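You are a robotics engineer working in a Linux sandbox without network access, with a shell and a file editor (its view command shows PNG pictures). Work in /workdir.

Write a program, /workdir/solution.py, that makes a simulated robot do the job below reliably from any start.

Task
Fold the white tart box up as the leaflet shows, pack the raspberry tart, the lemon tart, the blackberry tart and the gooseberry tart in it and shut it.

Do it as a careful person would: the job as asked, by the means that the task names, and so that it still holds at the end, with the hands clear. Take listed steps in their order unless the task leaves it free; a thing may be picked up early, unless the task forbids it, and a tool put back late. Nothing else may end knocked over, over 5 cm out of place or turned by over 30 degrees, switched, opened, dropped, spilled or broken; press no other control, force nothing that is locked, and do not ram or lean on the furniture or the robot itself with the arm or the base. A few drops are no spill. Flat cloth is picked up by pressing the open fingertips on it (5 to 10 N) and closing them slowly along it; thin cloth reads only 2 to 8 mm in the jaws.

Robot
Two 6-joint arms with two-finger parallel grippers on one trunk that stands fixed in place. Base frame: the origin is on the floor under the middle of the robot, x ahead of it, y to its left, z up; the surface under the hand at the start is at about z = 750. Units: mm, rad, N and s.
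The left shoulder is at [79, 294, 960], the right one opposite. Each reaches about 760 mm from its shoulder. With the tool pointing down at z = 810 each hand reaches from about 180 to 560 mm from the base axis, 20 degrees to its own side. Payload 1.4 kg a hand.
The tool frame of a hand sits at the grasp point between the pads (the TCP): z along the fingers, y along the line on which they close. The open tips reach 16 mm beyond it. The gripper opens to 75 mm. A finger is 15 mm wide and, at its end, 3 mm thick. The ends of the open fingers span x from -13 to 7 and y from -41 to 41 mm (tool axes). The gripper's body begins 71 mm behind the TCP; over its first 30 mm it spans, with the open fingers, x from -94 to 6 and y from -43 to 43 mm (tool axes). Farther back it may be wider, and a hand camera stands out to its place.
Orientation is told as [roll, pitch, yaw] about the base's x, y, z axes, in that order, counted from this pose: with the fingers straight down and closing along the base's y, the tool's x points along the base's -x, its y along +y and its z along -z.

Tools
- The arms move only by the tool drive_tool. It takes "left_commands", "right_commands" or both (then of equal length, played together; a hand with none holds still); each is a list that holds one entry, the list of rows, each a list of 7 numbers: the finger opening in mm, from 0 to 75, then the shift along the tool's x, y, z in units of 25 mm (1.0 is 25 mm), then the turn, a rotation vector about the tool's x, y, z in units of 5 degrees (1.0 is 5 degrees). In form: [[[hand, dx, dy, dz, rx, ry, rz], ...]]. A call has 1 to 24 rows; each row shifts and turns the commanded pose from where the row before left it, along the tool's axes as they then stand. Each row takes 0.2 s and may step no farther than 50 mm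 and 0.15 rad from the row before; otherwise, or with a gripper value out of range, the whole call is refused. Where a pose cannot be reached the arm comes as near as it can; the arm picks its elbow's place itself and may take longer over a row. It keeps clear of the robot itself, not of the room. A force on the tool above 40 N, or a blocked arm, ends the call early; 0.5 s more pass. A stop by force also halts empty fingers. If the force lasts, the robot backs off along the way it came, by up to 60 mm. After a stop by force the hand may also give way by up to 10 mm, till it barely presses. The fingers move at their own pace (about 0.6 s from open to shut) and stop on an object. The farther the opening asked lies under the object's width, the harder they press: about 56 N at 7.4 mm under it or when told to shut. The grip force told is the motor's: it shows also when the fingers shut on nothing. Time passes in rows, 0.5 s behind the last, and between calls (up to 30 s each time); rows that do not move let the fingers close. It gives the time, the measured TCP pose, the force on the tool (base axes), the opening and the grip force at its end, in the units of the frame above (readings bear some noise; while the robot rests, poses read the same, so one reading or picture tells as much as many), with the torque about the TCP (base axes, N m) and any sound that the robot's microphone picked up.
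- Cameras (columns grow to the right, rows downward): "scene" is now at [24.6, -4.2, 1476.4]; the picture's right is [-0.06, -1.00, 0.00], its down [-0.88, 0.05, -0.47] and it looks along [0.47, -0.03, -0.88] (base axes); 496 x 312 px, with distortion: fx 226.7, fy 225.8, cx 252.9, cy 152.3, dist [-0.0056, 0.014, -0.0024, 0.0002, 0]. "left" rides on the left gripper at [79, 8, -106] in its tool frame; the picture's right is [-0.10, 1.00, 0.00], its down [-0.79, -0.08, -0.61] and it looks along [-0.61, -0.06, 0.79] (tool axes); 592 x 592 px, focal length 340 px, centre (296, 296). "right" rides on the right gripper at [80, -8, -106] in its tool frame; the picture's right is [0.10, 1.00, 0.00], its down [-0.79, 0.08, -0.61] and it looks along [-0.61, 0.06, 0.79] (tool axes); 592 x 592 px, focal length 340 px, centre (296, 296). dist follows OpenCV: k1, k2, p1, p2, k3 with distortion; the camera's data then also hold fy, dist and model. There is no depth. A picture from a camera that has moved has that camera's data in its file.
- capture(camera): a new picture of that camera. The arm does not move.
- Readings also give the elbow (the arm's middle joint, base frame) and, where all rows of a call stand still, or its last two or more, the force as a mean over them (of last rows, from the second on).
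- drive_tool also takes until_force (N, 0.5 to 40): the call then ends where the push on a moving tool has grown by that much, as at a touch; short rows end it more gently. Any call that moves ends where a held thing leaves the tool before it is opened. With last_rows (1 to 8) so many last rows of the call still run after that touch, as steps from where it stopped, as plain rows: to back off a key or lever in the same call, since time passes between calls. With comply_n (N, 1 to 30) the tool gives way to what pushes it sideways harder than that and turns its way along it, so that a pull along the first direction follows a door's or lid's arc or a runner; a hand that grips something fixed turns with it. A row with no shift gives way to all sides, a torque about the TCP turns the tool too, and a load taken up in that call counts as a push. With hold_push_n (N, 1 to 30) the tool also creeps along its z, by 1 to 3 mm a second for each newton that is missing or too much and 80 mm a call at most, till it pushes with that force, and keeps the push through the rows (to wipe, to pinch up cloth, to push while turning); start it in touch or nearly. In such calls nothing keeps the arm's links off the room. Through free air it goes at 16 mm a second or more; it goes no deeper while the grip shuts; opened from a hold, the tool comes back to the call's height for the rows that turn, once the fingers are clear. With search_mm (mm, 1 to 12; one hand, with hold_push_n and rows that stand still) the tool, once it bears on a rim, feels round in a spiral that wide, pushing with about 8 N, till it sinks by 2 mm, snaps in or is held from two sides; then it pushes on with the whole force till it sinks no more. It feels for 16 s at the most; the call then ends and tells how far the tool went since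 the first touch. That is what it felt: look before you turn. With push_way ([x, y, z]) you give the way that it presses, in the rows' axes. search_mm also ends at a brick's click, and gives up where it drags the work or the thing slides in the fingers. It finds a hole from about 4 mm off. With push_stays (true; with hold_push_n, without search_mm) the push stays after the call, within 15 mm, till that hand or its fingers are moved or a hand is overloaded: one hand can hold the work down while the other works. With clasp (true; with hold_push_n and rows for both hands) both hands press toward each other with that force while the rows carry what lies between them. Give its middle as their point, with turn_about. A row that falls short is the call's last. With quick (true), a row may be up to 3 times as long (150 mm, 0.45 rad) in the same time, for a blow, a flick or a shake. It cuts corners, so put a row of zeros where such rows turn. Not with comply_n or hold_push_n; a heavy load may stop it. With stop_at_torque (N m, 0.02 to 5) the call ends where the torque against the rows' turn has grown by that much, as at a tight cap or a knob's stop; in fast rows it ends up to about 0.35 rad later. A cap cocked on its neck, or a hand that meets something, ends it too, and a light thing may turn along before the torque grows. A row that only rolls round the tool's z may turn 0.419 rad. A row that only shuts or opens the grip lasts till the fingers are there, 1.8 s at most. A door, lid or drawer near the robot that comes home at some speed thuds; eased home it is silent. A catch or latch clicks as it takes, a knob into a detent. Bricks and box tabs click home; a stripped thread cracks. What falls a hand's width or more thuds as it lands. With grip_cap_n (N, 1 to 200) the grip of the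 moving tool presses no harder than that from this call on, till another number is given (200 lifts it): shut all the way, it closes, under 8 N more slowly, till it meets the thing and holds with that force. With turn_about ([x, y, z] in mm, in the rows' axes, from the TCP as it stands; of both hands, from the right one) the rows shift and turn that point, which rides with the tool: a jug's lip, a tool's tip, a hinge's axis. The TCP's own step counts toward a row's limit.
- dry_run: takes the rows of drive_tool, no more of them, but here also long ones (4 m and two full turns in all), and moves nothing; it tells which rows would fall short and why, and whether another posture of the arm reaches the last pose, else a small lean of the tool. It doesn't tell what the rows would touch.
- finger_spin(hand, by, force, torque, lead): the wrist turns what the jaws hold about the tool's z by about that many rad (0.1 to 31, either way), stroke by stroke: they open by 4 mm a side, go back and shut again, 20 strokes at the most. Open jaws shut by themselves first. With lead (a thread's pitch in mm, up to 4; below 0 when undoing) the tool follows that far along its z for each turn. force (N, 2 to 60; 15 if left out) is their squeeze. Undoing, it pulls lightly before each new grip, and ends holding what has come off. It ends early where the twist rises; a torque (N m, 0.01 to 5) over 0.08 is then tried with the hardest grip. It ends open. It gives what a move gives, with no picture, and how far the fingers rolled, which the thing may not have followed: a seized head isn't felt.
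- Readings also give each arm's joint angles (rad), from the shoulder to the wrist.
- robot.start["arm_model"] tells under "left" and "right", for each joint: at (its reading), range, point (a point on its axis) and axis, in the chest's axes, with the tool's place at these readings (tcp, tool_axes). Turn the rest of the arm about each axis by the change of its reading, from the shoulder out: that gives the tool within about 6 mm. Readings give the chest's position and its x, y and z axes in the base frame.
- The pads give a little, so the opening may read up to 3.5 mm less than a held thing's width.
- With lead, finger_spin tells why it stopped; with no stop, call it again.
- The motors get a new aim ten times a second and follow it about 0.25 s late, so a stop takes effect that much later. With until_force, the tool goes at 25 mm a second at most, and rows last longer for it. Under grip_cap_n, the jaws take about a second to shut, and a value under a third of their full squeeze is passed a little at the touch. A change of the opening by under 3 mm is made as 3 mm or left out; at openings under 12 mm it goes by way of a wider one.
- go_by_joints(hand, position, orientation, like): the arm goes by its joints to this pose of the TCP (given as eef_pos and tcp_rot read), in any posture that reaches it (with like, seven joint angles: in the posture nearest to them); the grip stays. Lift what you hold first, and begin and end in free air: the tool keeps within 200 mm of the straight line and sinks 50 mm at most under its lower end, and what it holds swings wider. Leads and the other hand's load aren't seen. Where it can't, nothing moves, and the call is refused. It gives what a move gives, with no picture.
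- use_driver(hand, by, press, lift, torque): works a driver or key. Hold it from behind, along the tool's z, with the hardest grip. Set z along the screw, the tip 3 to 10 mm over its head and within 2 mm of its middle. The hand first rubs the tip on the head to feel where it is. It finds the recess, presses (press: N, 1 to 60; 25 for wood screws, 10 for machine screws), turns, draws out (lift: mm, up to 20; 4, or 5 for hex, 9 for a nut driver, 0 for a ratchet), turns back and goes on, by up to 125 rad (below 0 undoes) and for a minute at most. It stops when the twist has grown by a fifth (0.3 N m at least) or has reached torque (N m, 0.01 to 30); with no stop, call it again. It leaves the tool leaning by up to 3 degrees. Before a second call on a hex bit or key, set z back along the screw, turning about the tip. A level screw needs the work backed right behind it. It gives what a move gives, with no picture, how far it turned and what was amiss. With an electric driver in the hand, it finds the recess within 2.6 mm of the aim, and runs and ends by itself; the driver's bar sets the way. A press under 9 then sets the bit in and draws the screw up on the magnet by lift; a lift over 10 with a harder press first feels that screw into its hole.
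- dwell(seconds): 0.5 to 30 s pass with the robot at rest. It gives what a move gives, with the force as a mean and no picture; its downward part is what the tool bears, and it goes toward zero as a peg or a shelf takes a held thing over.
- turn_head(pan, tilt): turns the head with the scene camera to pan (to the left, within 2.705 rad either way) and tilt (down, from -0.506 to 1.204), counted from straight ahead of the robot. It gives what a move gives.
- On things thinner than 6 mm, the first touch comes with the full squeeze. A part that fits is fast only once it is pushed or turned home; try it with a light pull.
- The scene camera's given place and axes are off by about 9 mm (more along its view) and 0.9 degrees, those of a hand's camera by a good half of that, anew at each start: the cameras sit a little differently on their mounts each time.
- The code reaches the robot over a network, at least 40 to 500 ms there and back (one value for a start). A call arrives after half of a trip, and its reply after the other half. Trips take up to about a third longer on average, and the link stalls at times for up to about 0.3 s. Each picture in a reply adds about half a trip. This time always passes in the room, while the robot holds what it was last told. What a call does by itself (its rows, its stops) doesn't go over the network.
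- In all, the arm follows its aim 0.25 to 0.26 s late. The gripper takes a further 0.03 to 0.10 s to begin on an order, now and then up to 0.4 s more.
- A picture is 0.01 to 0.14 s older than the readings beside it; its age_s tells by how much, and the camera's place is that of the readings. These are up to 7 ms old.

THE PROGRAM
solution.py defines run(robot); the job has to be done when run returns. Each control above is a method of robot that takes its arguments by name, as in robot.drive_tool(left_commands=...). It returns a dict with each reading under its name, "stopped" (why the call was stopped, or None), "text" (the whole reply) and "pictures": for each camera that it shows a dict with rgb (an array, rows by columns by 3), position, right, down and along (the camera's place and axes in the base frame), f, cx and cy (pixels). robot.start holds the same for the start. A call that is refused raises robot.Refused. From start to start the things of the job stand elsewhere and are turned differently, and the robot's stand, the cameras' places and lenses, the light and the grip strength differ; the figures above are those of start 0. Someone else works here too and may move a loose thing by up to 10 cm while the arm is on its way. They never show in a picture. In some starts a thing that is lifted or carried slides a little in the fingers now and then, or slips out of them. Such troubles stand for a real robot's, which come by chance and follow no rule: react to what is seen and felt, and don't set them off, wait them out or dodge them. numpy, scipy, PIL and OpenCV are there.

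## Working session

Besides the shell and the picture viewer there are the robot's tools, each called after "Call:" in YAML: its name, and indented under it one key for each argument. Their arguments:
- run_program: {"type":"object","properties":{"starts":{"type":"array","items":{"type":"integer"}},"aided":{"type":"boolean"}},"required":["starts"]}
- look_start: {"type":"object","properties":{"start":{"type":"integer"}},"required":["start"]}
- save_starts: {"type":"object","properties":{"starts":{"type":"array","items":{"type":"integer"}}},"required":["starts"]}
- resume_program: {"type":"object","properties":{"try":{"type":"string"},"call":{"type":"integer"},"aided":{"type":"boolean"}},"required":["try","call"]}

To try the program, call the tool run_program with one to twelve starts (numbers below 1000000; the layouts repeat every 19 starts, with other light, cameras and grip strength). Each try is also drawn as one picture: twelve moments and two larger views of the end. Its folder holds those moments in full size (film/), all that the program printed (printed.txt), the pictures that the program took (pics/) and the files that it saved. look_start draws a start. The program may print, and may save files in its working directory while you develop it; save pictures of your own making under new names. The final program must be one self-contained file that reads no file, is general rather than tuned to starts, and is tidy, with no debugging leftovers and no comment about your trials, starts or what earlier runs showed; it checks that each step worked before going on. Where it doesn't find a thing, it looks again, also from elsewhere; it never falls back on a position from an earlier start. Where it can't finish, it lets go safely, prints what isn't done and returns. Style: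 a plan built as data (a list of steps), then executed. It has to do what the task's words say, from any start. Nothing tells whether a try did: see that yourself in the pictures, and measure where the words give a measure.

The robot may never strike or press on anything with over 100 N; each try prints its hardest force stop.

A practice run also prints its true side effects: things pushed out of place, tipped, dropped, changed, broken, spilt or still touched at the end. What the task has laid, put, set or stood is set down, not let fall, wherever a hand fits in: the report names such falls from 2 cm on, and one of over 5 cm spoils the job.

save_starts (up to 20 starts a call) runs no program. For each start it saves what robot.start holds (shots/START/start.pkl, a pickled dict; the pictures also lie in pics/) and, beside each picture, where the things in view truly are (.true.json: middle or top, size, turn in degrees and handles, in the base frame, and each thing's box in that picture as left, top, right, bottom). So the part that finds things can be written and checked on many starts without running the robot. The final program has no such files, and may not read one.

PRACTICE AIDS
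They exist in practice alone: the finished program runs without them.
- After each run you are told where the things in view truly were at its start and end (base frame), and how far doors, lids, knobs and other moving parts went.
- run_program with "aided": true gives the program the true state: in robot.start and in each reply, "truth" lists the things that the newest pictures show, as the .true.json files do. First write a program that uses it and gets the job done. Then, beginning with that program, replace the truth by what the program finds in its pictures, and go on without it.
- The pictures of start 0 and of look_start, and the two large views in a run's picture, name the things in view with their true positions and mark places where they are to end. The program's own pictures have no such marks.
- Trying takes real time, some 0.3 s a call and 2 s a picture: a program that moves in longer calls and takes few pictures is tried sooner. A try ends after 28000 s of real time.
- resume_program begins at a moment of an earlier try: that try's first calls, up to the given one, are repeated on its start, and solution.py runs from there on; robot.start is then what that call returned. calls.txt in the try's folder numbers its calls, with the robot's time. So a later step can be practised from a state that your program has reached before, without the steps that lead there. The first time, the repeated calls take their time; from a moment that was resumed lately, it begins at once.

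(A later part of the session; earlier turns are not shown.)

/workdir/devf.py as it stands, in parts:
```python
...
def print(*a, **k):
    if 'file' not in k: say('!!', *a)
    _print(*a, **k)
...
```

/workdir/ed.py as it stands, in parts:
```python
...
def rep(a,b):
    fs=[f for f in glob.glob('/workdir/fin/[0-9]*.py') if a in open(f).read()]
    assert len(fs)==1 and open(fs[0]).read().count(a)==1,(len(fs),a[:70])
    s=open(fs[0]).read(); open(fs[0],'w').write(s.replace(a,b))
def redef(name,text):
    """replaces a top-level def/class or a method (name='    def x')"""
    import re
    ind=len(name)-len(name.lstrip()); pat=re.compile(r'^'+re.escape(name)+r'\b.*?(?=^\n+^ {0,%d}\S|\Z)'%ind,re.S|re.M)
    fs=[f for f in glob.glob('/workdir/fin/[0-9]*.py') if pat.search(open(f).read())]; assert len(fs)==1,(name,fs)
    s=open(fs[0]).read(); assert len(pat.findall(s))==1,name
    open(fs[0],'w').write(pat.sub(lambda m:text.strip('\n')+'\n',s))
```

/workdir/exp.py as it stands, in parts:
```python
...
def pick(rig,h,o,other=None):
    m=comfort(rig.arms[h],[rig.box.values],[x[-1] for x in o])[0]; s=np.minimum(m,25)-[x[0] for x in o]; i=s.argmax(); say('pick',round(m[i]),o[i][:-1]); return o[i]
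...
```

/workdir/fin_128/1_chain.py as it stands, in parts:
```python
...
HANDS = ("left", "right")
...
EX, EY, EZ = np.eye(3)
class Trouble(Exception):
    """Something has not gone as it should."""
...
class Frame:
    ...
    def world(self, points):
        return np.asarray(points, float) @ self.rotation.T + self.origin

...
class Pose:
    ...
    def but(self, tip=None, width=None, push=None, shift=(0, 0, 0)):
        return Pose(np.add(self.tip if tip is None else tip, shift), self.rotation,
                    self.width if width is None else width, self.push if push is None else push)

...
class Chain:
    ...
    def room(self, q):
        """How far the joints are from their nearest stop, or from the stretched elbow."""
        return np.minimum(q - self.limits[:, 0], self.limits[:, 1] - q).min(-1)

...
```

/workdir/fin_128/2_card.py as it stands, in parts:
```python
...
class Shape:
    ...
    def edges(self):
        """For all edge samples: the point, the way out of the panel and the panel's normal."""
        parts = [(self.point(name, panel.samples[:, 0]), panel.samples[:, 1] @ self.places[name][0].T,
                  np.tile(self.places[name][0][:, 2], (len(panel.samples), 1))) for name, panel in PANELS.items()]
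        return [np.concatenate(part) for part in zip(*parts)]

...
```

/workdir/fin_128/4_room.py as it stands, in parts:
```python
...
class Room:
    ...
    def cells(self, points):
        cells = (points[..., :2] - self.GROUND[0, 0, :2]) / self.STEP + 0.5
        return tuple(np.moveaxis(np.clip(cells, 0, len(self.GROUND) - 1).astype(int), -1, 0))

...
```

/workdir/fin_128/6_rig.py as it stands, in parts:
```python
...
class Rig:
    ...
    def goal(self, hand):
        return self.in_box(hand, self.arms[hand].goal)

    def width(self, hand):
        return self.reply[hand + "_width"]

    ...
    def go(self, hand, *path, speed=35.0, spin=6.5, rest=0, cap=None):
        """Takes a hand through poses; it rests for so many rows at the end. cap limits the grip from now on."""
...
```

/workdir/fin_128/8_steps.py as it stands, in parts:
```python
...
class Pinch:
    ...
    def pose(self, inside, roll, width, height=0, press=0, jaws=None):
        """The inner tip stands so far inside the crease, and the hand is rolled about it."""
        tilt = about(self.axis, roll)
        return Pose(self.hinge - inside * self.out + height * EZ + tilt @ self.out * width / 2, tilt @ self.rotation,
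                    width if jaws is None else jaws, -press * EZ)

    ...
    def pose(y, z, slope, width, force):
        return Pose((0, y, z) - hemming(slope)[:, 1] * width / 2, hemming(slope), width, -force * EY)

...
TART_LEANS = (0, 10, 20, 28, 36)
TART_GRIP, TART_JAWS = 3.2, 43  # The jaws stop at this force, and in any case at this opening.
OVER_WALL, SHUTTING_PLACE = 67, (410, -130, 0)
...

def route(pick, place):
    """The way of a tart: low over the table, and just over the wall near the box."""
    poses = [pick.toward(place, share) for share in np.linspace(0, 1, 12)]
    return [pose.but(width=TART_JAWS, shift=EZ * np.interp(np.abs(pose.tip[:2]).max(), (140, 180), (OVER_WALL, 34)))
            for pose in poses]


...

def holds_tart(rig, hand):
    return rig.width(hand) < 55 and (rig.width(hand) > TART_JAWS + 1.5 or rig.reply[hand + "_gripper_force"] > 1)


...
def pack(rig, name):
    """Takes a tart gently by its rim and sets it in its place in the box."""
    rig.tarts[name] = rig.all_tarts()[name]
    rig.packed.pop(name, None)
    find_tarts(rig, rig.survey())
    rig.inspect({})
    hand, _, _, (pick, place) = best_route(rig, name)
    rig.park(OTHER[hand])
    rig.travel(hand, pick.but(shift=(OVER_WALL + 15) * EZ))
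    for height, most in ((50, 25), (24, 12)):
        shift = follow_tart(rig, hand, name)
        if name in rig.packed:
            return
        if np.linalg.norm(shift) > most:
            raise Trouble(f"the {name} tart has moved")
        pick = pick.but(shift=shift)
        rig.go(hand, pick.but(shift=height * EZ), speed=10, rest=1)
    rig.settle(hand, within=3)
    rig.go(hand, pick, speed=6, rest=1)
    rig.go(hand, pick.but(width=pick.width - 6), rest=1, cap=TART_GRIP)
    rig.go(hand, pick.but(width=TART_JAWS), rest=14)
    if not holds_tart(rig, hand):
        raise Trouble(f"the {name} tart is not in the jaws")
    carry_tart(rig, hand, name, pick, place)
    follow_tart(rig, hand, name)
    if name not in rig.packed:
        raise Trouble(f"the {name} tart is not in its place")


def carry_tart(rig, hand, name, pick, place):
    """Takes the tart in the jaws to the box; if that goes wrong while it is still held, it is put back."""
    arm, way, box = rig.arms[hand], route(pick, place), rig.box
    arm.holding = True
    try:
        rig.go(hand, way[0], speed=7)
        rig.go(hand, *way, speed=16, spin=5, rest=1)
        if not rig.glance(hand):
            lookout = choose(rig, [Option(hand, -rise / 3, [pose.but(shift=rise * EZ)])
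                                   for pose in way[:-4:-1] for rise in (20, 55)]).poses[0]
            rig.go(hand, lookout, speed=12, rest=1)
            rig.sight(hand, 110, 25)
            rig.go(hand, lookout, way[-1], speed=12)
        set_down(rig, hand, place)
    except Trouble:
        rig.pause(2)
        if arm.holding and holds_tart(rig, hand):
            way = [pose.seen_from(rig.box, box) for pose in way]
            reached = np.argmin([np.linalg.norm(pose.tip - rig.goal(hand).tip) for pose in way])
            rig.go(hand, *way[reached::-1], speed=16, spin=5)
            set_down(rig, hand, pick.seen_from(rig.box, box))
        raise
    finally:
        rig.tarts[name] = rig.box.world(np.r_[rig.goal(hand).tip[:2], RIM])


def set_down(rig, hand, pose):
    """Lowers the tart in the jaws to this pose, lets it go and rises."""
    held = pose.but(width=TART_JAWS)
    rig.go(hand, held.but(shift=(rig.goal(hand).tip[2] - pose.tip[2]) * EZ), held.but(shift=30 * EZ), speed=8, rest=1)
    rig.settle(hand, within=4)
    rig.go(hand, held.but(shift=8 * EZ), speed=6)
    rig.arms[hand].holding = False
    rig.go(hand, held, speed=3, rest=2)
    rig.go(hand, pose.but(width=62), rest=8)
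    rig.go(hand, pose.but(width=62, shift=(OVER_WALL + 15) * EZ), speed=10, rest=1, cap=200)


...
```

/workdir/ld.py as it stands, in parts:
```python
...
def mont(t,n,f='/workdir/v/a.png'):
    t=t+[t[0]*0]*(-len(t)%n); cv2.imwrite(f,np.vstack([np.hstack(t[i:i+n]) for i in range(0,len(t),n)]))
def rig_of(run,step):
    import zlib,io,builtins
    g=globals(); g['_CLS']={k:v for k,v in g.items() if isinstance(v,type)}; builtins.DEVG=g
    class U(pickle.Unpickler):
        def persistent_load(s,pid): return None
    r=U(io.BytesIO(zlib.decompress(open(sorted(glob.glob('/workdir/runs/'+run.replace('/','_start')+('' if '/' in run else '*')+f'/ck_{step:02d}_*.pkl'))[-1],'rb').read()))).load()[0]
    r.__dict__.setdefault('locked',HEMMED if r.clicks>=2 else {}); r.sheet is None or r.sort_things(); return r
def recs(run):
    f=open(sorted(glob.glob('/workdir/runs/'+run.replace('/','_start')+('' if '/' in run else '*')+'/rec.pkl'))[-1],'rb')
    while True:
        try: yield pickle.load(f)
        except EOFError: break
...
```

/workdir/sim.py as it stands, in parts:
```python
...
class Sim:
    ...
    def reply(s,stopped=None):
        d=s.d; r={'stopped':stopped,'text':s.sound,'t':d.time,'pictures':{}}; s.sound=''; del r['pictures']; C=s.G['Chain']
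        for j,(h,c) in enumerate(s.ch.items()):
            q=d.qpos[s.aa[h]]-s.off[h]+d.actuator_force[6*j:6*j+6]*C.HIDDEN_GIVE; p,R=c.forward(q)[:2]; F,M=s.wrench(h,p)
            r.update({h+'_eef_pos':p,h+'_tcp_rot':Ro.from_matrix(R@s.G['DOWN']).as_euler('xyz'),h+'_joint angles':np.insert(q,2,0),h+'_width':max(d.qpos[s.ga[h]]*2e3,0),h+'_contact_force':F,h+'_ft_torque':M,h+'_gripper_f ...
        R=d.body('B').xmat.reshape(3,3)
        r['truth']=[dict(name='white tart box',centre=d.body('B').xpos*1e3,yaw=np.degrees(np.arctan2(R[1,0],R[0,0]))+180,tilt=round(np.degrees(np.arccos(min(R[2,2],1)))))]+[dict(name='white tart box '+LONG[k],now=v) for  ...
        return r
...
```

```bash
cd /workdir; python3 - <<'E'
from ld import *
for run,a,b in (('128/58',477,482),('128/58',509,514),('128/58',528,533),('128/58',566,570),('128/61',464,469),('128/73',447,452)):
  print(run)
  for r in recs(run):
    if r['control'] in('view','locate') or not a<=r['n']<=b: continue
    x=r['r']; print('  ',r['n'],r['control'],x['t'],[ (x[h+'_width'],x[h+'_gripper_force']) for h in HANDS],(x['stopped'] or '')[:60])
E
```

```text
128/58
   477 drive_tool 1412.6 [(74.8, 0.0), (75.0, 0.0)] 
   478 drive_tool 1414.0 [(74.8, 0.0), (66.4, 0.1)] 
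   479 drive_tool 1417.6 [(74.8, 0.0), (42.8, 5.0)] stopped in row 10 (right hand): the held thing left the tool
   480 go_by_joints 1418.7 [(74.8, 0.0), (42.8, 5.3)] 
   481 drive_tool 1420.5 [(74.8, 0.0), (42.8, 4.8)] 
   482 drive_tool 1422.4 [(74.8, 0.1), (42.8, 5.0)] 
128/58
   509 drive_tool 1485.9 [(46.2, 2.0), (74.8, 0.1)] 
   510 drive_tool 1487.5 [(46.2, 1.7), (74.8, 0.0)] 
   511 drive_tool 1490.7 [(43.3, 0.9), (74.8, 0.1)] stopped in row 5 (left hand): the held thing left the tool; 
   512 go_by_joints 1491.7 [(43.5, 0.9), (74.8, 0.0)] 
   513 drive_tool 1492.8 [(43.5, 1.4), (74.8, 0.0)] 
   514 drive_tool 1495.6 [(62.4, 0.0), (74.8, 0.1)] 
128/58
   528 drive_tool 1527.2 [(75.0, 0.1), (74.8, 0.1)] 
   529 drive_tool 1528.6 [(75.0, 0.0), (68.9, 0.1)] 
   530 drive_tool 1533.2 [(75.0, 0.0), (43.0, 1.6)] stopped in row 12 (right hand): the held thing left the tool
   531 go_by_joints 1534.2 [(75.0, 0.1), (43.0, 1.2)] 
   532 drive_tool 1535.7 [(75.0, 0.2), (42.8, 0.7)] 
   533 drive_tool 1537.5 [(75.0, 0.1), (59.8, 0.0)] 
128/58
   566 drive_tool 1616.2 [(69.1, 0.1), (75.0, 0.0)] 
   567 drive_tool 1619.1 [(41.6, 2.2), (75.0, 0.1)] stopped in row 4 (left hand): the held thing left the tool; 
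   568 go_by_joints 1620.2 [(41.6, 2.1), (75.0, 0.1)] 
   569 drive_tool 1623.2 [(41.6, 2.0), (75.0, 0.1)] 
   570 drive_tool 1625.0 [(41.6, 2.2), (75.0, 0.1)] 
128/61
   464 drive_tool 1343.3 [(74.9, 0.1), (74.5, 0.1)] 
   465 drive_tool 1345.3 [(65.9, 0.0), (74.5, 0.0)] 
   466 drive_tool 1349.8 [(42.1, 4.8), (74.5, 0.1)] stopped in row 13 (left hand): the held thing left the tool;
   467 go_by_joints 1350.8 [(42.1, 5.6), (74.5, 0.1)] 
   468 drive_tool 1351.9 [(42.1, 6.0), (74.5, 0.1)] 
   469 drive_tool 1353.7 [(42.1, 6.0), (74.5, 0.0)] 
128/73
   447 drive_tool 1212.4 [(67.7, 0.0), (75.1, 0.0)] 
   448 drive_tool 1217.2 [(45.7, 3.2), (75.1, 0.0)] 
   449 drive_tool 1218.7 [(45.7, 3.2), (75.1, 0.1)] 
   450 drive_tool 1225.1 [(41.0, 0.0), (75.1, 0.1)] stopped in row 24 (left hand): the held thing left the tool;
   451 go_by_joints 1226.4 [(41.8, 2.1), (75.1, 0.0)] 
   452 dwell 1229.0 [(41.0, 0.0), (75.1, 0.2)] 
```

```bash
cd /workdir && python3 - <<'E'
from ed import *
rep("TART_GRIP, TART_JAWS = 3.2, 43  # The jaws stop at this force, and in any case at this opening.",
    "TART_GRIP, TART_JAWS = 2.5, 46  # The jaws stop at this force, and in any case at this opening.")
rep('''def route(pick, place):''','''def route(pick, place, width=TART_JAWS):''')
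rep("pose.but(width=TART_JAWS, shift=EZ * np.interp","pose.but(width=width, shift=EZ * np.interp")
redef('def holds_tart','''def holds_tart(rig, hand, least=0.6):
    return rig.width(hand) < 55 and rig.reply[hand + "_gripper_force"] > least
''')
rep('''    rig.go(hand, pick.but(width=TART_JAWS), rest=14)
    if not holds_tart(rig, hand):
        raise Trouble(f"the {name} tart is not in the jaws")
''','''    rig.go(hand, pick.but(width=TART_JAWS), rest=14)
    if not holds_tart(rig, hand, 1.3):
        rig.go(hand, pick.but(width=TART_JAWS - 3), rest=8)
    if not holds_tart(rig, hand, 1.0):
        raise Trouble(f"the {name} tart is not in the jaws")
''')
rep("arm, way, box = rig.arms[hand], route(pick, place), rig.box","arm, way, box = rig.arms[hand], route(pick, place, rig.goal(hand).width), rig.box")
rep("    held = pose.but(width=TART_JAWS)\n","    held = pose.but(width=rig.goal(hand).width)\n")
E
sed -n 226,404p fin/8_steps.py; ./TP 128_start74 4 | head -50
```

```text
def ear_options(rig, ear):
    """Holds on an ear from above. Where the fingers widen toward the crease, they keep farther from it."""
    side, up = PANELS[ear].parent, PANELS[ear].axis @ PANELS[PANELS[ear].parent].out
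    top, depth, lean = (140, 35, 90) if "front" in ear else (149, 39, 80)
    stages = [rig.shape.but({side: 90, ear: angle}) for angle in (max(0, rig.shape[ear]), 45, 90, top, rest_after(top))]
    holds = [Grip(ear, 8 * up, 33, 90 * up, up), Grip(ear, 8 * up, depth, lean * up, -up)]
    return grip_options(rig.shape, holds, stages, 50)


def fold_ears(rig, ears):
    """Turns the ears in while the left hand keeps the blank from spinning."""
    ears, pins, hint = [ear for ear in ears if rig.shape[ear] < 60], [], (390, -260, 0)
    for x, heading, lean, roll in product((-55, 0, 55), range(45, 151, 15), (30, 45, 53), (90, 270)):
        spot = Pose((x, 174, 4.5), about(EZ, heading) @ about(EY, lean) @ attitude(roll))
        pins.append(Option("left", abs(x) / 30 + (lean > 50), [spot.but(shift=40 * EZ), spot]))
    holds = [ear_options(rig, ear) for ear in ears]
    helpers = [beside(rig, pins, choose(rig, options, [Frame(*hint)]), place=Frame(*hint)) for options in holds]
    arrange(rig, holds + helpers, hint)
    pinned = None
    for ear in ears:
        option = choose(rig, ear_options(rig, ear))
        grip, stages = option.detail
        spot = choose(rig, beside(rig, [one._replace(cost=-6) if one.poses is pinned else one for one in pins], option))
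        if spot.poses is not pinned:
            rig.park("right")
            unpin(rig, "left")
            pin(rig, spot, 8)
            pinned = spot.poses
        take(rig, option)
        lead(rig, "right", grip, stages[0], stages[3], 5.5)
        rig.pause(7)
        lead(rig, "right", grip, stages[3], stages[4], 6)
        leave(rig, "right", grip.on(stages[4]), 30)
        rig.shape = rig.shape.but({ear: stages[4][ear]})
    unpin(rig, "left")
    rig.inspect(dict.fromkeys(ears, (50, 100)))


# ---------------------------------------------------------------- the front and back walls

HEMMED = dict.fromkeys(("front wall", "far front ear", "near front ear", *SIDES), 89.5) | {"wall top": 81, "inner wall": 99}


def tipping(first, wall, top):
    """The hand's way as it tips the box. It bears down only once it is over the wall, lest the box turn in the jaws."""
    panel, poses = PANELS[wall], []
    for share in np.linspace(0, 1, top // 5 + 1):
        tilt = about(panel.axis, -top * share)
        lift, press = np.interp(share, (0, 0.1, 0.55, 0.8), (0, 7, 7, 0)), np.interp(share, (0.7, 0.95), (0, 6))
        poses.append(Pose(panel.hinge + tilt @ (first.tip - panel.hinge) + lift * EZ, tilt @ first.rotation, 0, -press * EZ))
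    return poses


def tip_box(rig, wall, top, side_angle, rest, hint):
    """Creases a wall by tipping the box onto it against the table."""
    options, lying = [], Shape({name: rig.shape[name] for name in family("lid")[1:]})
    for option in side_options(rig, ["near side"], range(-50, 51, 5)):
        grip = option.detail[0]
        path = tipping(grip.on(rig.shape.but({"near side": side_angle})), wall, top)
        lever = (PANELS[wall].hinge - path[0].tip) @ PANELS[wall].out
        if lever < 75 and lying.gap(path[-1].balls()) > 4:
            options.append(Option(option.hand, option.cost + (lever - 45) / 4,
                                  option.poses[:3] + path[3::3] + path[-1:], (grip, path)))
    hand, _, _, (grip, path) = take_side_to(rig, options, hint, 0.04)
    rig.go(hand, path[0], spin=3)
    rig.go(hand, *path[:len(path) // 2], spin=4, speed=10)
    rig.go(hand, *path[len(path) // 2:], spin=4, speed=10)
    rig.pause(8)
    rig.go(hand, *path[::-1], spin=5, speed=15)
    let_side_go(rig, hand, grip)
    rig.shape = rig.shape.but({wall: rest})
    rig.inspect({wall: (0, 60)})


def on_inner_wall(wall, top, inner, depth):
    """A point on the outside of the inner wall, and the way into it, with the three front creases at these angles."""
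    shape = Shape({"front wall": wall, "wall top": top, "inner wall": inner})
    return shape.point("inner wall", (0, PANELS["inner wall"].hinge[1] + depth, 0)), shape.places["inner wall"][0][:, 2]


def hemming(slope):
    """The left hand with its fingers pointing down and by slope toward the box's back."""
    return about(EX, -slope) @ attitude(0, 22)


def softening(wall):
    """The shut fingers raise the front wall, bend the wall top over the ears and draw it back to bend it further."""
    poses = []
    for *place, slope, force, down in (
            (wall - 10, 0, 0, 22, 50, 0, 0), (wall + 8, 1, 1, 24, 50, 1, 0), (68, 3, 3, 28, 50, 2, 0),
            (90, 6, 5, 30, 50, 2, 0), (90, 32, 10, 30, 45, 2, 0), (88, 58, 12, 28, 40, 2, 0), (80, 80, 10, 26, 35, 0, 4),
            (65, 95, 7, 26, 35, 0, 5), (50, 106, 4, 26, 35, 0, 6), (38, 114, 2, 26, 35, 0, 6)):
        spot, inward = on_inner_wall(*place)
        poses.append(Pose(spot - 2 * inward, hemming(slope), 0, force * inward - down * EZ))
    return [poses[0].but(shift=(0, 35, 60)), poses[0].but(shift=(0, 30, 12))] + poses


def closing():
    """The lower finger stands the front wall up; only then the upper one turns the inner wall down past the ears."""
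    def pose(y, z, slope, width, force):
        return Pose((0, y, z) - hemming(slope)[:, 1] * width / 2, hemming(slope), width, -force * EY)

    poses = [pose(*row) for row in ((175, 34, 60, 50, 0), (145, 27, 60, 50, 0), (112, 29, 60, 50, 1), (93, 31, 58, 50, 2))]
    for top, inner, depth, height in ((64, 2, 28, 31), (78, 3, 28, 31), (90, 8, 28, 30), (90, 32, 32, 24), (90, 58, 39, 16)):
        _, inside, above = on_inner_wall(90, top, inner, depth)[0] - (0, 93, height)
        poses.append(pose(93, height, np.degrees(np.arctan2(above, -inside)), np.hypot(inside, above), 1.5))
    return poses


def seat_tabs(rig, pinched):
    """Pinches the double wall. Rolling the jaws one way lifts the tabs over the base, and the other way sinks them."""
    rig.go("left", pinched, speed=2)
    rig.go("left", pinched.but(width=0), rest=4)
    for slope in (4, 12):
        if rig.width("left") > 13:
            rig.go("left", Pose(pinched.tip, hemming(slope)), spin=3, rest=3)
    doubled = rig.width("left") < 15
    rig.go("left", Pose(pinched.tip, hemming(-6)), spin=3, rest=10)
    for squeeze, lower in ((25, 0), (15, 0), (10, 1), (7, 2), (4, 3)):
        rig.go("left", pinched.but(width=0, shift=-lower * EZ), rest=5, cap=squeeze)
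    rig.go("left", pinched.but(width=16, shift=-lower * EZ), rest=2, cap=200)
    rig.go("left", pinched.but(width=60), rest=2)
    rig.go("left", pinched.but(width=60, shift=58 * EZ), speed=12)
    if doubled and rig.clicks < 2:
        top = pinched.but(tip=(0, 88, 51), width=4)
        rig.go("left", top.but(shift=12 * EZ), rest=3)
        rig.go("left", top, *(top.but(push=(0, sideways, -10)) for sideways in (0, 3, -3, 3, 0)), top, speed=4)
    rig.go("left", pinched.but(width=60, shift=83 * EZ), speed=12)


def hem(rig):
    """Turns the wall top and the inner wall over the ears and pinches them down until both tabs click."""
    soften, close = softening(min(rig.shape["front wall"], 50)), closing()
    pinched = Pose((0, 88, 16), hemming(-3), 12)
    work = Option("left", 0, soften + close + [pinched, pinched.but(shift=85 * EZ)])
    spots = [Pose((0, y, CARD), about(EX, lean) @ attitude(yaw))
             for y, yaw, lean in product((-45, -25), range(0, 360, 45), (0, 15, 30))]
    pins = [Option("right", 40 * (1 + spot.rotation[2, 2]), [spot.but(shift=75 * EZ), spot])
            for spot in spots if rig.shape.gap(spot.balls()[6:], ["base"]) > 10]
    arrange(rig, [[work], pins], (380, -185, -10), 0.08)
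    rig.park("left")
    pin(rig, choose(rig, beside(rig, pins, work)), 12)
    if rig.shape["front wall"] > 75:
        rig.travel("left", pinched.but(width=50, shift=60 * EZ))
        rig.go("left", pinched.but(width=50), speed=8, cap=200)
    else:
        if rig.shape["wall top"] < 35:
            rig.travel("left", soften[0])
            rig.go("left", *soften[1:3], speed=8, cap=200)
            rig.go("left", *soften[3:], speed=4)
            rig.pause(7)
            free = soften[-1].but(push=np.zeros(3))
            rig.go("left", free, free.but(shift=(0, 15, 25)), free.but(shift=(0, 45, 40)), speed=6)
            rig.shape = rig.shape.but({"front wall": 44, "wall top": 66})
            rig.go("left", close[0].but(shift=15 * EZ), close[0], speed=12)
        else:
            rig.travel("left", close[0])
        rig.go("left", close[1], speed=8, cap=200)
        rig.go("left", *close[2:4], speed=4)
        rig.go("left", *close[4:], speed=3, spin=3)
        rig.pause(2)
    rig.shape = rig.shape.but(HEMMED)
    seat_tabs(rig, pinched)
    unpin(rig, "right", 80)
    if rig.clicks < 2:
        raise Trouble("the tabs have not both clicked")
    rig.locked = HEMMED


# ---------------------------------------------------------------- the lid's wings and flap

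WINGS = ("near wing", "far wing")
WING_PIN, FLAP_FOLD = 45, 111


def raise_back_wall(rig):
    tip_box(rig, "back wall", 90, 90, 30, (380, -100, -10))
== 4 turn the four ears in #168 t434 B[414,-40,-10]
* choose right comfort-35 cost0 far front ear al8 lean90 f-1.0 
* choose right comfort49 cost3 far back ear al-8 lean-80 f1.0 
* choose right comfort-15 cost0 near back ear al8 lean90 f1.0 
* choose right comfort-18 cost0 near front ear al-8 lean-90 f-1.0 
* best_place [416,-31,-7]->[416,-31,-7] hint(390, -260, 0) worth[-36,17,-15,-18,18,20,20,-1] space12 
* choose right comfort-35 cost0 far front ear al8 lean90 f-1.0 
* choose left comfort29 cost2 z[61,-35,-71] x[50,87,0] at[-55,174,4] 
 #169 r g[-139,-389,180] e[1,0,2] w75.0 G0 F[3,0,2] B[414,-40,-10]
 #171 l g[-55,174,44] e[-3,1,-4] w0.0 G37 F[0,0,3] B[414,-40,-10]
 #172 l g[-55,174,20] e[-5,2,-5] w0.0 G36 F[0,0,2] B[414,-40,-10]
 #173 l g[-55,174,4] e[-1,0,-1] w0.0 G37 F[1,-1,12] B[416,-41,-10]
!! turn the four ears in: the right hand cannot reach far enough
 #174 l g[-56,174,4] e[16,-9,23] w59.3 G0 F[-4,1,14] B[416,-41,-10]
 #175 l g[-84,190,60] e[2,0,2] w60.0 G0 F[-1,0,-4] B[411,-35,-9]
 #176 l g[-238,405,180] e[2,2,-1] w75.0 G0 F[1,0,-2] B[411,-35,-9]
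= #177 scene r140 share0.99 len1840 moved[-5,9,0] err[0,13,2] cam[0,0,0] NFe=-14/-12 FFe=-17/-18 NBe=-13/-13 FBe=-17/-19
 #178 l g[-50,-85,155] e[-1,2,0] w75.0 G0 F[-7,5,-2] B[411,-35,-9]
= #179 hand r20 share0.98 len696 moved[0,-2,0] err[-1,11,2] cam[0,0,-1] NFe=-14/-12 FFe=-18/-18 NBe=-13/-13 FBe=-18/-19
* choose right comfort-37 cost0 far front ear al8 lean90 f-1.0 
* choose right comfort48 cost3 far back ear al-8 lean-80 f1.0 
* choose right comfort-19 cost0 near back ear al8 lean90 f1.0 
* choose right comfort-18 cost0 near front ear al-8 lean-90 f-1.0 
* best_place [410,-24,-7]->[410,-24,-7] hint(390, -260, 0) worth[-38,16,-19,-18,18,18,18,-4] space7 
* choose right comfort-37 cost0 far front ear al8 lean90 f-1.0 
* choose left comfort25 cost2 z[61,-35,-71] x[50,87,0] at[-55,174,4] 
 #181 l g[-55,174,44] e[-3,2,-3] w0.0 G39 F[1,0,4] B[411,-35,-9]
 #182 l g[-55,174,20] e[-5,2,-4] w0.0 G40 F[-1,0,3] B[411,-35,-9]
 #183 l g[-55,174,4] e[-1,0,0] w0.0 G40 F[-6,2,16] B[412,-35,-9]
!! turn the four ears in: the right hand cannot reach far enough
 #184 l g[-56,174,4] e[17,-9,23] w59.3 G0 F[-2,0,11] B[413,-36,-9]
 #185 l g[-83,190,61] e[3,-1,2] w59.9 G0 F[0,0,-5] B[409,-29,-8]
 #186 l g[-232,398,180] e[2,3,-2] w74.9 G0 F[0,0,-2] B[409,-29,-8]
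= #187 scene r140 share0.99 len1872 moved[-1,7,0] err[0,12,1] cam[0,0,0] NFe=-15/-12 FFe=-18/-18 NBe=-14/-13 FBe=-17/-19
 #188 l g[-52,0,182] e[0,1,1] w74.9 G0 F[-7,5,-2] B[409,-29,-8]
= #189 hand r20 share0.99 len1144 moved[0,1,0] err[0,13,1] cam[0,0,-1] NFe=-13/-12 FFe=-19/-18 NBe=-12/-13 FBe=-17/-19
* choose right comfort-38 cost0 far front ear al8 lean90 f-1.0 
* choose right comfort47 cost3 far back ear al-8 lean-80 f1.0 
* choose right comfort-20 cost0 near back ear al8 lean90 f1.0 
* choose right comfort-18 cost0 near front ear al-8 lean-90 f-1.0 
* best_place [409,-16,-7]->[409,-16,-7] hint(390, -260, 0) worth[-38,13,-21,-19,18,18,18,-8] space2 
* choose right comfort-38 cost0 far front ear al8 lean90 f-1.0 
* choose left comfort22 cost2 z[61,-35,-71] x[50,87,0] at[-55,174,4] 
 #191 l g[-55,174,44] e[-4,1,-4] w0.0 G40 F[0,0,4] B[409,-29,-8]
 #192 l g[-55,174,20] e[-5,2,-6] w0.0 G40 F[0,0,3] B[409,-29,-8]
 #193 l g[-55,174,4] e[-1,-2,0] w0.0 G40 F[0,0,10] B[410,-30,-8]
!! turn the four ears in: the right hand cannot reach far enough
 #194 l g[-56,172,4] e[18,-9,23] w59.8 G0 F[-5,0,13] B[411,-31,-9]
 #195 l g[-83,188,61] e[2,0,4] w60.5 G0 F[-1,-1,-4] B[407,-26,-8]
 #196 l g[-226,393,180] e[2,5,-2] w75.0 G0 F[0,0,-3] B[407,-26,-8]
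```

```bash
cd /workdir && cat fin/4_room.py; cat rm.py; grep best_place runs/118_start55/log.txt | head -5;  grep best_place runs/128_start74/log.txt | head -4
```

```text
TART_RADIUS, RIM, SHEET = 26.5, 21.5, 85.0  # A tart's radius and top, and half of the baking sheet's side.


def plan_grid(centre, reach, step, height):
    """A square of level points; the first index goes along x."""
    span = spread_of(reach, step)
    x, y = np.meshgrid(centre[0] + span, centre[1] + span, indexing="ij")
    return np.dstack([x, y, np.full(x.shape, float(height))])


def opened(mask, size):
    return binary_opening(mask, np.ones((size, size), bool))


def large(mask, cells):
    """Those patches of a mask that have at least so many cells."""
    patches = label(mask)[0]
    return mask & (np.bincount(patches.ravel())[patches] >= cells)


def best_run(votes, inside):
    """The ends of that stretch round an index whose votes sum highest."""
    total = np.r_[0, np.cumsum(votes)]
    return total[:inside].argmin(), inside + total[inside:].argmax()


def peak(scores):
    return np.unravel_index(scores.argmax(), scores.shape)


def lay_out(view, points):
    """A picture's logarithm at level points, and its edges as complex numbers that turn twice as fast as they do."""
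    columns, rows = np.moveaxis(view.project(points).astype(np.float32), -1, 0)
    image = cv2.GaussianBlur(np.log(cv2.remap(view.rgb, columns, rows, cv2.INTER_LINEAR) + np.float32(25)), (0, 0), 0.7)
    slopes = np.gradient(image, axis=0) + 1j * np.gradient(image, axis=1)
    return image, (slopes ** 2).sum(2) / ((np.abs(slopes) ** 2).sum(2) + 0.004) * view.shows(points)


def match(edges, pattern):
    """How well the edges round each point follow a pattern, up to 1."""
    pattern = pattern / abs(pattern).sum()
    return cv2.filter2D(edges.real, -1, pattern.real) + cv2.filter2D(edges.imag, -1, pattern.imag)


class Room:
    """A map of the table top and of what stands on it besides the box."""

    STEP = 5.0
    GROUND = plan_grid((400, -100), 750, STEP, TABLE)

    def __init__(self, view, box, shape):
        pixels, seen = view.project(self.GROUND), view.shows(self.GROUND, border=8)
        card = self.card = view.at(binary_dilation(view.silhouette(box, shape), np.ones((7, 7), bool)), pixels)
        green, blue = np.moveaxis(view.at(view.tint, pixels) - view.wood, -1, 0)
        contrast = view.white - view.wood
        plain = (np.abs(green - blue * contrast[0] / contrast[1]) < 0.1) & (blue > -0.45) & ~view.at(view.dark, pixels)
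        wood = opened(seen & plain & (cv2.medianBlur(blue, 5) < 0.42 * contrast[1]), 4)
        votes = np.select([~seen | card, wood, plain], [0.05, 1.0, -0.25], -1.0)
        row, column = self.cells(box.origin)
        right, left = best_run(votes[row - 20:row + 60].sum(0), column)
        front = best_run(votes[:, right:left].sum(1), row)[0]
        table = np.zeros(wood.shape, bool)
        table[front:, right:left] = True
        self.depth = (distance_transform_edt(table) - distance_transform_edt(~table)) * self.STEP
        self.things = opened(seen & ~wood & ~card & (self.depth > 15), 6)
        self.bare, self.obstacles = table & ~self.things & (self.GROUND[..., 0] < 800), []

    def find_sheet(self, view, last):
        """The place of the square baking sheet near its last one, by the edges of its rim."""
        points, offsets = plan_grid(last.origin, 250, 2.0, TABLE + 8), plan_grid((0, 0), 124, 2.0, 0) @ [1, 1j, 0]
        edges, best, top = lay_out(view, points)[1] * (~self.card & (self.depth > 8))[self.cells(points)], last, 0.33
        for yaw in range(0, 90, 2):
            turned = offsets * np.exp(-1j * np.radians(yaw))
            x, y = abs(turned.real), abs(turned.imag)
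            rim = np.clip(1 - abs(np.maximum(x, y) - SHEET + 2) / 4, 0, 1) * np.sign(x - y)
            scores = match(edges, rim * np.exp(2j * np.radians(yaw))) * (np.linalg.norm(points - last.origin, axis=-1) < 130)
            if scores.max() > top:
                best, top = Frame(*points[peak(scores)][:2], yaw), scores.max()
        return best

    def sort_things(self, sheet, tarts):
        """Takes the baking sheet, the tarts and what lies about them as low, and all else as tall."""
        low = np.abs(sheet.local(self.GROUND)[..., :2]).max(-1) < SHEET + 3
        for tart in tarts:
            low |= np.linalg.norm(self.GROUND[..., :2] - tart[:2], axis=-1) < TART_RADIUS + 3
        low |= self.things & (distance_transform_edt(~low) * self.STEP < 60)
        self.bare &= ~low
        self.obstacles = [(distance_transform_edt(~part) * self.STEP, TABLE + height)
                          for part, height in ((low, 25), (large(self.things & ~low, 600), 280)) if part.any()]

    def cells(self, points):
        cells = (points[..., :2] - self.GROUND[0, 0, :2]) / self.STEP + 0.5
        return tuple(np.moveaxis(np.clip(cells, 0, len(self.GROUND) - 1).astype(int), -1, 0))

    def is_wood(self, points):
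        return self.bare[self.cells(points)]

    def gap(self, balls):
        """How far balls are from the things on the table."""
        gaps, cells = np.full(balls.shape[:-1], 200.0), self.cells(balls)
        for chart, top in self.obstacles:
            gaps = np.minimum(gaps, np.hypot(chart[cells], np.maximum(balls[..., 2] - top, 0)) - balls[..., 3])
        return gaps.min(-1)


# Each filling's green and blue against red, counted from the white card's, and its darkness; how far they may vary.
FILLINGS = {"raspberry": ((-0.9, -1.0, 0), (0.17, 0.15, 0.15)), "lemon": ((-0.16, -0.8, -0.05), (0.055, 0.3, 0.15)),
            "blackberry": ((-0.47, -0.28, 0.45), (0.14, 0.14, 0.2)), "gooseberry": ((0.06, -0.85, 0.05), (0.055, 0.25, 0.2))}
Disc = namedtuple("Disc", "roundness middle tint")


def find_discs(view, centre, reach, height, least):
    """Things of a tart's size at this height that are at least so round, by the edges of their filling and rim."""
    points, offsets = plan_grid(centre, reach + 40, 1.0, height), plan_grid((0, 0), 28, 1.0, 0) @ [1, 1j, 0]
    (image, edges), seen = lay_out(view, points), view.shows(points)
    rings = np.interp(abs(offsets), (18.5, 20.7, 22.5, 24, 26, 28), (0, 1, 0, 0, 0.7, 0))
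    roundness = match(edges, rings * np.exp(2j * np.angle(offsets)))
    roundness *= seen & (np.linalg.norm(points[..., :2] - centre[:2], axis=-1) < reach)
    light, discs = image.max(2), []
    while len(discs) < 20 and roundness.max() > least:
        middle = points[peak(roundness)]
        radius = np.linalg.norm(points - middle, axis=-1)
        filling, ground = seen & (radius < 16), (29 < radius) & (radius < 38)
        tint = np.maximum(view.at(view.tint, view.project(points[filling])) - view.white, -1.1).mean(0)
        darkness = np.clip(1.2 * (np.median(light[ground]) - light[filling].mean()), -0.1, 0.6)
        discs.append(Disc(roundness.max(), middle, np.r_[tint, darkness]))
        roundness[radius < 45] = 0
    return discs


def likeness(disc, name):
    """How much a spot looks like this tart, whose colour may be faded by glare; above zero it may be it."""
    tint, spread = np.array(FILLINGS[name])
    shares = np.linspace(0.3, 1, 8)
    misses = np.linalg.norm((disc.tint - tint * np.c_[shares, shares, np.sqrt(shares)]) / spread, axis=1) + 1.5 * (1 - shares)
    return min(disc.roundness, 0.42) - 0.1 - 0.06 * misses.min()


def name_tarts(discs, last):
    """Shares the tarts' names out among the spots by their colour and by where they were last; gives their middles."""
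    worths = np.zeros((len(FILLINGS), len(discs) + len(FILLINGS)))
    for (i, name), (k, disc) in product(enumerate(FILLINGS), enumerate(discs)):
        worths[i, k] = likeness(disc, name) - np.interp(np.linalg.norm((disc.middle - last[name])[:2]), (65, 130, 220), (0, 0.13, 0.35))
    return {name: discs[k].middle for name, k in zip(FILLINGS, linear_sum_assignment(-worths)[1]) if k < len(discs)}
"""rm.py RUN.. : last scene view + room map of the newest checkpoint"""
exec(open('/workdir/ld.py').read())
import io,zlib,builtins
builtins.DEVG={'_CLS':{k:v for k,v in globals().items() if isinstance(v,type)}}
class U(pickle.Unpickler):
    def persistent_load(s,p): return None
def ck(run,step='*'): return U(io.BytesIO(zlib.decompress(open(sorted(glob.glob(f'/workdir/runs/{run}*/ck_{step}_*.pkl'))[-1],'rb').read()))).load()[0]
def recs(run):
    f=open(sorted(glob.glob(f'/workdir/runs/{run}*/rec.pkl'))[-1],'rb'); o=[]
    while True:
        try: o.append(pickle.load(f))
        except EOFError: return o
def view_of(r):
    v=View(dict(f=r['focal'],cx=r['centre'][0],cy=r['centre'][1],rgb=cv2.imdecode(r['png'],1),position=r['pose'][0],right=r['pose'][1][:,0],down=r['pose'][1][:,1],along=r['pose'][1][:,2]))
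    n=v.hidden.size; v.hidden=np.unpackbits(r['hidden'])[:n].reshape(v.hidden.shape)>0; b=np.unpackbits(r['backed'])[:n].reshape(v.hidden.shape)>0
    v.back=lambda f:None; v.backed=b; v.grade(None,r['usual']); return v
def room_pic(room,box=None,shape=None):
    m=np.zeros(room.bare.shape+(3,),np.uint8); m[room.depth>0]=(60,110,160); m[room.bare]=(90,160,220)
    for chart,top in room.obstacles: m[chart==0]=(0,0,255) if top>800 else (0,200,0)
    if box is not None: m[room.cells(box.world(shape.edges()[0]))]=255
    return cv2.resize(m[60:230,20:280][::-1,::-1],(496,312),interpolation=cv2.INTER_NEAREST)
if __name__=='__main__' and len(sys.argv)>1 and sys.argv[0].endswith('rm.py'):
    T=[]
    for run in sys.argv[1:]:
        rig=ck(run); r=[r for r in recs(run) if r.get('camera')=='scene'][-1]
        T+=[cv2.imdecode(r['png'],1)[...,::-1],room_pic(rig.room,rig.box,rig.shape)]
    mont(T,2)
* best_place [466,-61,10]->[450,-165,-36] hint(360, -215, -20) worth[19] space15 
* best_place [450,-167,-35]->[450,-167,-35] hint(385, -225, -10) worth[18] space15 
* best_place [433,-159,-36]->[433,-159,-36] hint(385, -225, -10) worth[20] space-5 
* best_place [411,-150,-33]->[415,-230,-10] hint(385, -230, -10) worth[20] space15 
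* best_place [424,-227,-10]->[405,-260,0] hint(390, -260, 0) worth[20,17,20,20,18,20,20,17] space25 
* best_place [456,-55,10]->[420,-40,-12] hint(360, -215, -20) worth[18] space15 
* best_place [422,-36,-10]->[422,-36,-10] hint(385, -225, -10) worth[12] space13 
* best_place [426,-36,-10]->[426,-36,-10] hint(385, -225, -10) worth[12] space12 
* best_place [424,-34,-11]->[424,-34,-11] hint(385, -225, -10) worth[12] space13 
```

```bash
cd /workdir && python3 - <<'E'
from ld import *
T=[]
for run,step in (('128/74',2),('118/55',2)):
    rig=rig_of(run,step); room=rig.room
    m=np.zeros(room.bare.shape+(3,),np.uint8); m[room.depth>0]=(60,110,160); m[room.bare]=(90,160,220)
    for chart,top in room.obstacles: m[chart==0]=(0,0,255) if top>800 else (0,200,0)
    m[room.cells(rig.box.world(rig.shape.edges()[0]))]=255
    r=[r for r in recs(run) if r.get('camera')=='scene' and r['step']<step][-1]
    T+=[cv2.imdecode(r['png'],1)[...,::-1],cv2.resize(m[60:230,20:280][::-1,::-1],(496,312),interpolation=cv2.INTER_NEAREST)]
mont(T,2); print('ok')
E
```

```text
ok
```

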